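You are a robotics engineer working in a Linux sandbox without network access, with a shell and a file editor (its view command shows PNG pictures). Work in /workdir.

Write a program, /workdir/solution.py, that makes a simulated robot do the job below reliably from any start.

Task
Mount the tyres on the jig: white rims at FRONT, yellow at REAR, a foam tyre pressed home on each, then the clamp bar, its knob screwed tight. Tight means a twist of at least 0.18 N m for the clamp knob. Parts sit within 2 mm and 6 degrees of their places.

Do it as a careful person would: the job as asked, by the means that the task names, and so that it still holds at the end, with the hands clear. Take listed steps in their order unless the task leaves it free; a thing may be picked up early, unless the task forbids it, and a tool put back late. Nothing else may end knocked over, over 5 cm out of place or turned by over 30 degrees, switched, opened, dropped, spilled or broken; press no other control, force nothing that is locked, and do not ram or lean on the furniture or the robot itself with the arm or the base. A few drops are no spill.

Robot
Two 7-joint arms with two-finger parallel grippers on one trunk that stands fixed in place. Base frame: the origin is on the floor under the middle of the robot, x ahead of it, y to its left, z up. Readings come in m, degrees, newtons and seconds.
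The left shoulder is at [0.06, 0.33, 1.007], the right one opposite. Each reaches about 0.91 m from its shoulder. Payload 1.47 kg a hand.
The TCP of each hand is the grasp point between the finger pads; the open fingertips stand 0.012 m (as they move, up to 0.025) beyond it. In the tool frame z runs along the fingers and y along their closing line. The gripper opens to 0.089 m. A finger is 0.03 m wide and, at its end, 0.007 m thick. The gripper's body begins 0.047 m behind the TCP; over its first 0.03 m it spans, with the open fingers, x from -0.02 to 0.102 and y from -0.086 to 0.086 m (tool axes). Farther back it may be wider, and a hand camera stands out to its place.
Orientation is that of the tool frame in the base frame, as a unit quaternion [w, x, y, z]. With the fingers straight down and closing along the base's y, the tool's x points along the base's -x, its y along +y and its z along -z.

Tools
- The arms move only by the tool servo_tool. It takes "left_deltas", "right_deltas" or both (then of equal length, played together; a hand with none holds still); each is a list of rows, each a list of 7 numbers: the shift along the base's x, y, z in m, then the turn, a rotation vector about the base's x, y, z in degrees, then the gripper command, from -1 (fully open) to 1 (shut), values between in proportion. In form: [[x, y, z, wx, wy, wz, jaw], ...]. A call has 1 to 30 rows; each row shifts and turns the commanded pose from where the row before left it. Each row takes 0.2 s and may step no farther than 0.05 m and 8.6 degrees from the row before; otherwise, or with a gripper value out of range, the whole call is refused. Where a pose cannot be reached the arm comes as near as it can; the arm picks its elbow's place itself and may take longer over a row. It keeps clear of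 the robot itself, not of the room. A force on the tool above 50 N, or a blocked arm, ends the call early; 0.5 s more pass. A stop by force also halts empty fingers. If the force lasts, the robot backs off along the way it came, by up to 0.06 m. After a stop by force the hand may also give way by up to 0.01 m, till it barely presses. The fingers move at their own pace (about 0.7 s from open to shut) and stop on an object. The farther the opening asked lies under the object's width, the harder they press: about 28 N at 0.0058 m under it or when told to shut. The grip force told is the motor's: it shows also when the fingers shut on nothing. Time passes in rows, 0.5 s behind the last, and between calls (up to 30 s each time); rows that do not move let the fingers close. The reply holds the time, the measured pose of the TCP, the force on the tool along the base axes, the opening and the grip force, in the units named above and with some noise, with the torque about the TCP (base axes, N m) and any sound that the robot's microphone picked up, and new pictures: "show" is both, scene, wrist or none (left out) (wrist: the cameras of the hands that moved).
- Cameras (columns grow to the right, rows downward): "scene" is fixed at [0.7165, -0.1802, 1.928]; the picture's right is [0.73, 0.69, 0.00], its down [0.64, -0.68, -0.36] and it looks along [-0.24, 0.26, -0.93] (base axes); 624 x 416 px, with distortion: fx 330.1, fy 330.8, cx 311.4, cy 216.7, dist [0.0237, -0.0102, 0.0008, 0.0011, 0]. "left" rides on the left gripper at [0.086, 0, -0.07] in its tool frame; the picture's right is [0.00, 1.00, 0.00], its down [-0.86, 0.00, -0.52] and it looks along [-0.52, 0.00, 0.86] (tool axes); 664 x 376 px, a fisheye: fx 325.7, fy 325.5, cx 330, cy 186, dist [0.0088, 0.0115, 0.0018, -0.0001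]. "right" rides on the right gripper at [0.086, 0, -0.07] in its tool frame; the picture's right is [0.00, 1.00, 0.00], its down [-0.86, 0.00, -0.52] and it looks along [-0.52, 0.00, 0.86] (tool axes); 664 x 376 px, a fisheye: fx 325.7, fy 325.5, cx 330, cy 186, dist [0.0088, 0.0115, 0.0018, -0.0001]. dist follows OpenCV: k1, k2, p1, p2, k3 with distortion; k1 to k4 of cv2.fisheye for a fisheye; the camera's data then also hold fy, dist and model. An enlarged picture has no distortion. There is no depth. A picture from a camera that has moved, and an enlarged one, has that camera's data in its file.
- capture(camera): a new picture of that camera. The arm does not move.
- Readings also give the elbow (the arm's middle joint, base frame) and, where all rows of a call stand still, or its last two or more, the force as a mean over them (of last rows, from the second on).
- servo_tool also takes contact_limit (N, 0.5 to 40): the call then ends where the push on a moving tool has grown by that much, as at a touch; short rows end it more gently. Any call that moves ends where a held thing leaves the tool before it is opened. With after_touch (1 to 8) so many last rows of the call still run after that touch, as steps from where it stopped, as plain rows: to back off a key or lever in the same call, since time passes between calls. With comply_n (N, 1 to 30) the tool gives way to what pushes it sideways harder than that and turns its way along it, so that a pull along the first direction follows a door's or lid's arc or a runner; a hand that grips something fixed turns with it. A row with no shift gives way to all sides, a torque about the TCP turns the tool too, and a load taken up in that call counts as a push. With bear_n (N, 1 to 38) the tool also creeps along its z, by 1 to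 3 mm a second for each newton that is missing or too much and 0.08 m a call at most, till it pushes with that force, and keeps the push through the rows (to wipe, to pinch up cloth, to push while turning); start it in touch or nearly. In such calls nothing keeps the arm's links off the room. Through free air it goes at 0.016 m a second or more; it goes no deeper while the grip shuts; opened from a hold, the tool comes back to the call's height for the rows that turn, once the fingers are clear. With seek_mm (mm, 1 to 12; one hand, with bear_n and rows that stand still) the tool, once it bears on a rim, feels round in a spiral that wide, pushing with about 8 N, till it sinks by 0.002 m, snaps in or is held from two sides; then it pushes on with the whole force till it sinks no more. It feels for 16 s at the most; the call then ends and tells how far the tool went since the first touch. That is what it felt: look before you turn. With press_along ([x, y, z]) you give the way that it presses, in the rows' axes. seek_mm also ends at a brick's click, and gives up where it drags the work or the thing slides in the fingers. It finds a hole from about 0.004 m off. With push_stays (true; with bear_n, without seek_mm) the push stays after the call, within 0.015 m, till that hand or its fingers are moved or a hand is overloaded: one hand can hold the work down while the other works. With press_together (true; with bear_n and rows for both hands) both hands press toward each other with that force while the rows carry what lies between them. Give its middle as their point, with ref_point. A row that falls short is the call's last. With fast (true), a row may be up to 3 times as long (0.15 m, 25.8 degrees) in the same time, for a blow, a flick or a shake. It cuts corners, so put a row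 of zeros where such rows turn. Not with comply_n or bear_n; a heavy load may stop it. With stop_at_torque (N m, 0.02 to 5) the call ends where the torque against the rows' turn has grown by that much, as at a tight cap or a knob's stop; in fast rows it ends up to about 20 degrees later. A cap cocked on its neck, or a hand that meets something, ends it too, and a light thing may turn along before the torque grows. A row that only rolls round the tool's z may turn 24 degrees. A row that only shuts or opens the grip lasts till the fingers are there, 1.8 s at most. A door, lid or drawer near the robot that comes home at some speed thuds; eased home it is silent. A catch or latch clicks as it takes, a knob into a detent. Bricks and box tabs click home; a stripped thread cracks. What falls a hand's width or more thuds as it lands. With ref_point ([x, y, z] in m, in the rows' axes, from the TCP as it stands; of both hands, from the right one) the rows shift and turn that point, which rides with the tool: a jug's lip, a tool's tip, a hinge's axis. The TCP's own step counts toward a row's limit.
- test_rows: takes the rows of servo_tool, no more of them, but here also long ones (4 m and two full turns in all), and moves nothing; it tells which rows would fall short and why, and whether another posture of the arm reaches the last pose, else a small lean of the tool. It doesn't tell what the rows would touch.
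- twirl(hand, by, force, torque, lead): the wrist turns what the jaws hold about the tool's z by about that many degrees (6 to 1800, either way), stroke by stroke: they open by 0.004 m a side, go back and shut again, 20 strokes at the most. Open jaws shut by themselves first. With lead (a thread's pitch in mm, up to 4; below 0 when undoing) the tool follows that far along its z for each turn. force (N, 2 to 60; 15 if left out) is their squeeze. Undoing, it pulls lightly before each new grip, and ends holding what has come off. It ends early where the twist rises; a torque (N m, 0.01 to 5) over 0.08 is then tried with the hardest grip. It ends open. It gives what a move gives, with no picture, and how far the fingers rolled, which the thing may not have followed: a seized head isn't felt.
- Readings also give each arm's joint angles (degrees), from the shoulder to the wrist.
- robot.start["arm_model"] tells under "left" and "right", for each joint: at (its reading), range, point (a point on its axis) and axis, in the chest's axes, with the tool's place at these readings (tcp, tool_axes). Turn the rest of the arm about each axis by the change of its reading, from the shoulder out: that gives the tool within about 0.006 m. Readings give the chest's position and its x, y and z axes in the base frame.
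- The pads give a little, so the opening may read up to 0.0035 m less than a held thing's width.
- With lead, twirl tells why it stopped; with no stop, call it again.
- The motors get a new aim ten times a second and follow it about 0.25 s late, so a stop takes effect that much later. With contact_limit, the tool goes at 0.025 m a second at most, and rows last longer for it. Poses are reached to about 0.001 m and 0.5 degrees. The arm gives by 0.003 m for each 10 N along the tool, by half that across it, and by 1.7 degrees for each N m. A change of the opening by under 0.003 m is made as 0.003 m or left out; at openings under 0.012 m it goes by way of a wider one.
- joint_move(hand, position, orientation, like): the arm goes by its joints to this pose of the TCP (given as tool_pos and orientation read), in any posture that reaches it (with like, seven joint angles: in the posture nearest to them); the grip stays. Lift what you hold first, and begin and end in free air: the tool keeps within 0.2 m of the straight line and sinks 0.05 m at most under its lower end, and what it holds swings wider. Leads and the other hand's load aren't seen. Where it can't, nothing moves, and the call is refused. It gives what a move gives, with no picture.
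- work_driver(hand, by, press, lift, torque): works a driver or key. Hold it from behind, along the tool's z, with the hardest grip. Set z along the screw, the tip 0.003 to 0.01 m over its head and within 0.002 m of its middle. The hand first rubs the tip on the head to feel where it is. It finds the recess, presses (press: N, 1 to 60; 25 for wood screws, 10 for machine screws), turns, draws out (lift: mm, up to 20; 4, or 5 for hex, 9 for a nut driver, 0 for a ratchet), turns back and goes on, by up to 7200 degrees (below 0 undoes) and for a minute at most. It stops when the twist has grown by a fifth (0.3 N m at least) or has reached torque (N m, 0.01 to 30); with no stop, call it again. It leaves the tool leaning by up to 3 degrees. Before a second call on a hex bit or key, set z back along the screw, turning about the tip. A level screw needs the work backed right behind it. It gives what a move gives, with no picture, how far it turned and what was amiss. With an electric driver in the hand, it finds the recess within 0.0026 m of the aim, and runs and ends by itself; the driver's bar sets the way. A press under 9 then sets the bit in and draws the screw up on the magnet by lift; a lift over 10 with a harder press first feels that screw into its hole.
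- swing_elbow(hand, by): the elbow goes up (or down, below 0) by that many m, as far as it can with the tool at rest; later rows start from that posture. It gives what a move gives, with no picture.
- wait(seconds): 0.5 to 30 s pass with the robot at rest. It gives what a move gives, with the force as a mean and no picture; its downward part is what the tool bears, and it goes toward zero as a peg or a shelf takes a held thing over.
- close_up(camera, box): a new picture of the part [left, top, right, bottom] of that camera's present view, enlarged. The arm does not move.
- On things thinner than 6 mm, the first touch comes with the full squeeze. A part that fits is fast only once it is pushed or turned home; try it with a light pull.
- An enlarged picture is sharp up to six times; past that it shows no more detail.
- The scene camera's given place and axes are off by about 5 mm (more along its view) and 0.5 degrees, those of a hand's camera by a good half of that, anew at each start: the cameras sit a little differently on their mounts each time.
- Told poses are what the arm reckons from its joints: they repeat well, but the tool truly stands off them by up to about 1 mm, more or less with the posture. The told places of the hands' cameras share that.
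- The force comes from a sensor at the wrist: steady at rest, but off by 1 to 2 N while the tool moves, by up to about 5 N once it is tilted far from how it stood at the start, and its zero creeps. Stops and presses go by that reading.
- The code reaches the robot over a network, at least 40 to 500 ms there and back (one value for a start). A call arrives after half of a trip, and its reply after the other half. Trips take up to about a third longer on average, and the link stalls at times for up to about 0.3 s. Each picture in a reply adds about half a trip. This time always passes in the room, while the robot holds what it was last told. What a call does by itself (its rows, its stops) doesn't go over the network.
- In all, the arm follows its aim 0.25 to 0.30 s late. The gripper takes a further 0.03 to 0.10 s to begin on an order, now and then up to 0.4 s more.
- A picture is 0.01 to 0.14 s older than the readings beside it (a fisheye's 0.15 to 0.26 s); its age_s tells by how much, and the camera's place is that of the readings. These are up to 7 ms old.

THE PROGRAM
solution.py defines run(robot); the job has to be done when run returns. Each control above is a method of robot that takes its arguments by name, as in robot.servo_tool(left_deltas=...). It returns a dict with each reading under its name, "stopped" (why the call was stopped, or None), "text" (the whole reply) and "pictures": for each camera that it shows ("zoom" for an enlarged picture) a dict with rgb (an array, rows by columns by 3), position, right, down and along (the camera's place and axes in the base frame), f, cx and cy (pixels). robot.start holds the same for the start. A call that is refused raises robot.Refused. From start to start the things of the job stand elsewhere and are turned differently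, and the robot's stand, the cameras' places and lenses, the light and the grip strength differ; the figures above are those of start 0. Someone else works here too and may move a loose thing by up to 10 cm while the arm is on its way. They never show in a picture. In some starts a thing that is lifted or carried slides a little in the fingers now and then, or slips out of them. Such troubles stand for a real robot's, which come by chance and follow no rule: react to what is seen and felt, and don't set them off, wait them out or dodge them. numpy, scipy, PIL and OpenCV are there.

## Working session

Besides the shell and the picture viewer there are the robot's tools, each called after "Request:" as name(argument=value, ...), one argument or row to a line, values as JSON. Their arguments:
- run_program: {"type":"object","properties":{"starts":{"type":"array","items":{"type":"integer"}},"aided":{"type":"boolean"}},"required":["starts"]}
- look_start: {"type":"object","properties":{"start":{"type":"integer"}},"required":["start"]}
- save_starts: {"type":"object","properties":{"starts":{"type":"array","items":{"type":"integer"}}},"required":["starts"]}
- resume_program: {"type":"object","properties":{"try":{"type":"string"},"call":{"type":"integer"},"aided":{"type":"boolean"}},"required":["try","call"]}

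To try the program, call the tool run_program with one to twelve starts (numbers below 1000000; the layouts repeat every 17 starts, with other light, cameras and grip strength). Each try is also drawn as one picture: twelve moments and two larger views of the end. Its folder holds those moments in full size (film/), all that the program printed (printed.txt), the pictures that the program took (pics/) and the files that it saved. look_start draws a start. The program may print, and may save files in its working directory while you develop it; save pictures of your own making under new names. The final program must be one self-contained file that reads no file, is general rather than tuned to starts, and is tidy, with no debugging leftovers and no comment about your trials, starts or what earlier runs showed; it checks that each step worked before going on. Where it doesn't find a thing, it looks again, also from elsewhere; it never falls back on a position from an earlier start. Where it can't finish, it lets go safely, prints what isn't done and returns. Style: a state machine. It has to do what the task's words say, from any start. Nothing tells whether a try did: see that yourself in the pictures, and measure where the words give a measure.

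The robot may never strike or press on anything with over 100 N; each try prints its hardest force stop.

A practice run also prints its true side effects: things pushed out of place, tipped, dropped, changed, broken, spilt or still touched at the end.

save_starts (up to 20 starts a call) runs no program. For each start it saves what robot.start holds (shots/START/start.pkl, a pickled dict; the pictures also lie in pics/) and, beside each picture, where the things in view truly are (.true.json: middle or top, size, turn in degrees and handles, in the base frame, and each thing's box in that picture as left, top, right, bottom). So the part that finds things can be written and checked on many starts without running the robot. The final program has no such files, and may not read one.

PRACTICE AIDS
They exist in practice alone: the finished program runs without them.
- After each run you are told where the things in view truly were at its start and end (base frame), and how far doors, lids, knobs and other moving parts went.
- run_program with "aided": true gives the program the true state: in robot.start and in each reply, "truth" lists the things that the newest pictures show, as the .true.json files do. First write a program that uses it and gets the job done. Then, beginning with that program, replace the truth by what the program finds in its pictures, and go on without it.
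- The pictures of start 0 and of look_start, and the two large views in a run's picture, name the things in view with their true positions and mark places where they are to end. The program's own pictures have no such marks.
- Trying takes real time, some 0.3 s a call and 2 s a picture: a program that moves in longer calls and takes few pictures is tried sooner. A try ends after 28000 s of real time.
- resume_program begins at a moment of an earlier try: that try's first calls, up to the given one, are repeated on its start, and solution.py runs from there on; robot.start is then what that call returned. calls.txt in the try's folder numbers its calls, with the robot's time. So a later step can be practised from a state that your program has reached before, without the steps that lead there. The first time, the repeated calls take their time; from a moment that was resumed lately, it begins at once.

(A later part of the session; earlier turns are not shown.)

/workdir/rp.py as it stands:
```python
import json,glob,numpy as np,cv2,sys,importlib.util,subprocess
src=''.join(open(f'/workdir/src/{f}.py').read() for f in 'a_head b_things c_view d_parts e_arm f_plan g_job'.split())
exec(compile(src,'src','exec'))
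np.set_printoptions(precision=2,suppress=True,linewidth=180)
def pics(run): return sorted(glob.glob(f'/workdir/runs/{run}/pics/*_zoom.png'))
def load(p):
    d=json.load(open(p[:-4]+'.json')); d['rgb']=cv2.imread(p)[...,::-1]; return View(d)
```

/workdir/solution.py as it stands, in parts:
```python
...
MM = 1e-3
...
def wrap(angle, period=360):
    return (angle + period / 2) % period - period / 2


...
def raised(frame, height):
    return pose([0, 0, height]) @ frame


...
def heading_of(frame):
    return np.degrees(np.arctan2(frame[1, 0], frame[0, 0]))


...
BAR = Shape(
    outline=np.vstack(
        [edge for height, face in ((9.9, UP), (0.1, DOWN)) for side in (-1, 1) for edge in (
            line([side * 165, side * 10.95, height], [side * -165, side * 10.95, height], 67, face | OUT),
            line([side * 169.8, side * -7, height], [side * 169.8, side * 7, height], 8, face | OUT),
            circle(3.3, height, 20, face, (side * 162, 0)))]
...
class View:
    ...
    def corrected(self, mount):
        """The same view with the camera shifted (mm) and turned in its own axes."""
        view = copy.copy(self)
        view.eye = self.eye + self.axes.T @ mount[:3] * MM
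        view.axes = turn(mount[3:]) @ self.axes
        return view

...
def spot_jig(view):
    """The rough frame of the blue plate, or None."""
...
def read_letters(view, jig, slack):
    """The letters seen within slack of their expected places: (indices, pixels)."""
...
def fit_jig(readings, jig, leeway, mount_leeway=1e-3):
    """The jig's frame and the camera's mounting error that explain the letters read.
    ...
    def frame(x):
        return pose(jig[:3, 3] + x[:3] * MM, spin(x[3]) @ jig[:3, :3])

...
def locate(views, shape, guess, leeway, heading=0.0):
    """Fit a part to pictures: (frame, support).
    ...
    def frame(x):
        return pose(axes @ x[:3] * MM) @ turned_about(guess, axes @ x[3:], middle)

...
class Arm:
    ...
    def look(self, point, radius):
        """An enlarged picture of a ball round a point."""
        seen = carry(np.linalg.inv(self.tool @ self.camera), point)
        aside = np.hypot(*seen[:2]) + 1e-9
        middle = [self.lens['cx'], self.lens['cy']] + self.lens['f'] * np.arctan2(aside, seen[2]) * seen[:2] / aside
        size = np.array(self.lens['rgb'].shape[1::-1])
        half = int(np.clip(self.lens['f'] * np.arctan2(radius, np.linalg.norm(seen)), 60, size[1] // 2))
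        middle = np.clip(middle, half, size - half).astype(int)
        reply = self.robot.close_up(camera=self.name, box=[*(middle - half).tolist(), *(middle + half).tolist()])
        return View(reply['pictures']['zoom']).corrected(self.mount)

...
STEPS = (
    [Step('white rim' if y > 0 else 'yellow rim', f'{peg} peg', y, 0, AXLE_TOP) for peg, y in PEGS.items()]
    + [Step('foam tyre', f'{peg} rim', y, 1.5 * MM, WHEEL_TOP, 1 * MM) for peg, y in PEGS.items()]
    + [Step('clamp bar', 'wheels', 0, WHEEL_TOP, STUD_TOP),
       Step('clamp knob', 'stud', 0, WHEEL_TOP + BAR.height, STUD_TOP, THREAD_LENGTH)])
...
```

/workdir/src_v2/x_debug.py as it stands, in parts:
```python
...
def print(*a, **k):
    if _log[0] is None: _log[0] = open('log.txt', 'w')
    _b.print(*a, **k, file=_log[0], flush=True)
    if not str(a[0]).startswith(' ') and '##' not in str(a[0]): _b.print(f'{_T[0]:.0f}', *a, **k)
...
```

View /workdir/v/trouble032b.png

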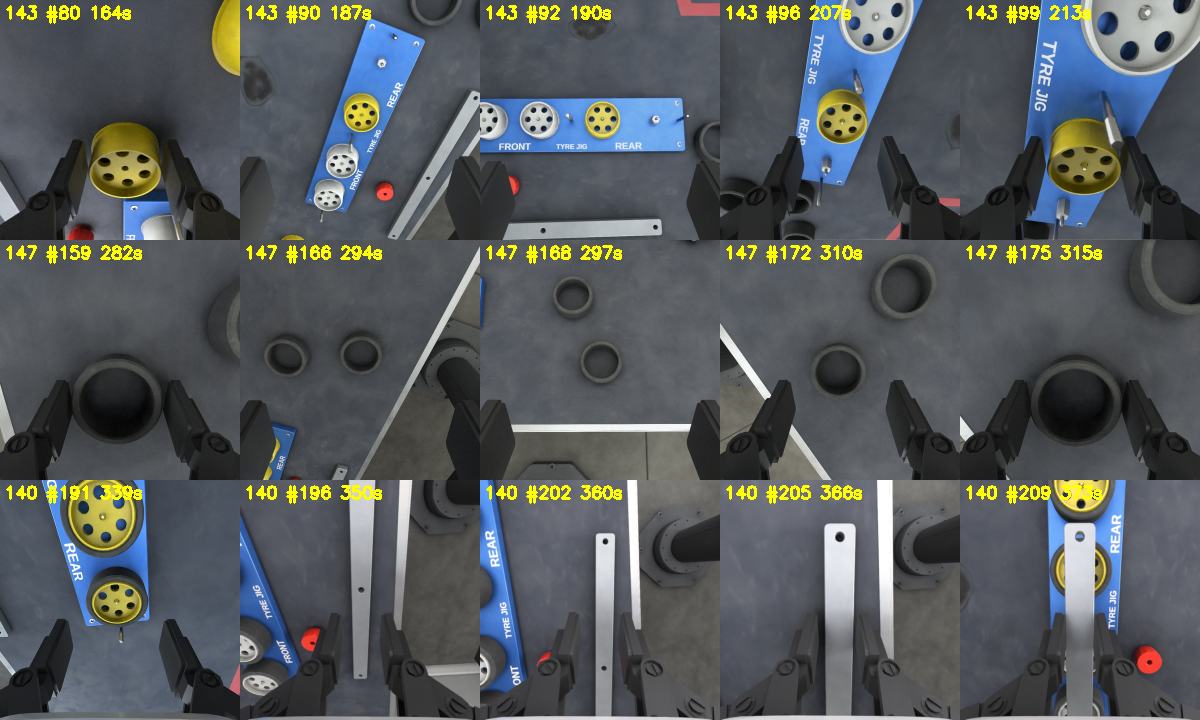

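```bash
cd /workdir && python3 - <<'E'
from rp import *
run='032_start141'
L=[l.split() for l in open(f'runs/{run}/calls.txt') if l.strip()]
cu=[int(l[0]) for l in L if l[-1]=='close_up']; P=pics(run)
rough=spot_jig(load(P[0])); cal={}
for name,idx in (('left',range(1,7)),('right',range(7,13))):
    readings=[]
    for i in idx:
        v=load(P[i]); le,px=read_letters(v,rough,25*MM)
        if len(le)>=5:
            readings.append((v,le,px)); rough,mount,miss=fit_jig(readings,rough,20,3)
    cal[name]=(rough,mount)
for c,arm in ((226,'right'),(273,'left')):
    jig,mount=cal[arm]; v=load(P[cu.index(c)]).corrected(mount)
    le,px=read_letters(v,jig,4*MM)
    j=fit_jig([(v,le,px)],jig,1)[0] if len(le)>=3 else jig
    goal=STEPS[8].frame(j)
    f,s=locate([v],BAR,raised(goal,2*MM),(3,3,6,0.5,0.5),90)
    print(c,arm,'letters',len(le),'support %.2f'%s,'off (mm)',(f[:3,3]-goal[:3,3])*1e3,'turn %.2f'%wrap(heading_of(f)-heading_of(goal),180))
E
md5sum solution.py runs/032_start147/solution.py; awk 'length>120' solution.py | wc -l; grep -n -i "open(\|truth\|pickle\|debug\|trial\|TODO" solution.py
```

```text
226 right letters 11 support 0.74 off (mm) [0.31 1.94 1.08] turn -0.01
273 left letters 10 support 0.74 off (mm) [-0.13 -1.44  1.29] turn 0.19
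ad8c5023fa4238d67532d5d83556b9c7  solution.py
ad8c5023fa4238d67532d5d83556b9c7  runs/032_start147/solution.py
0
```

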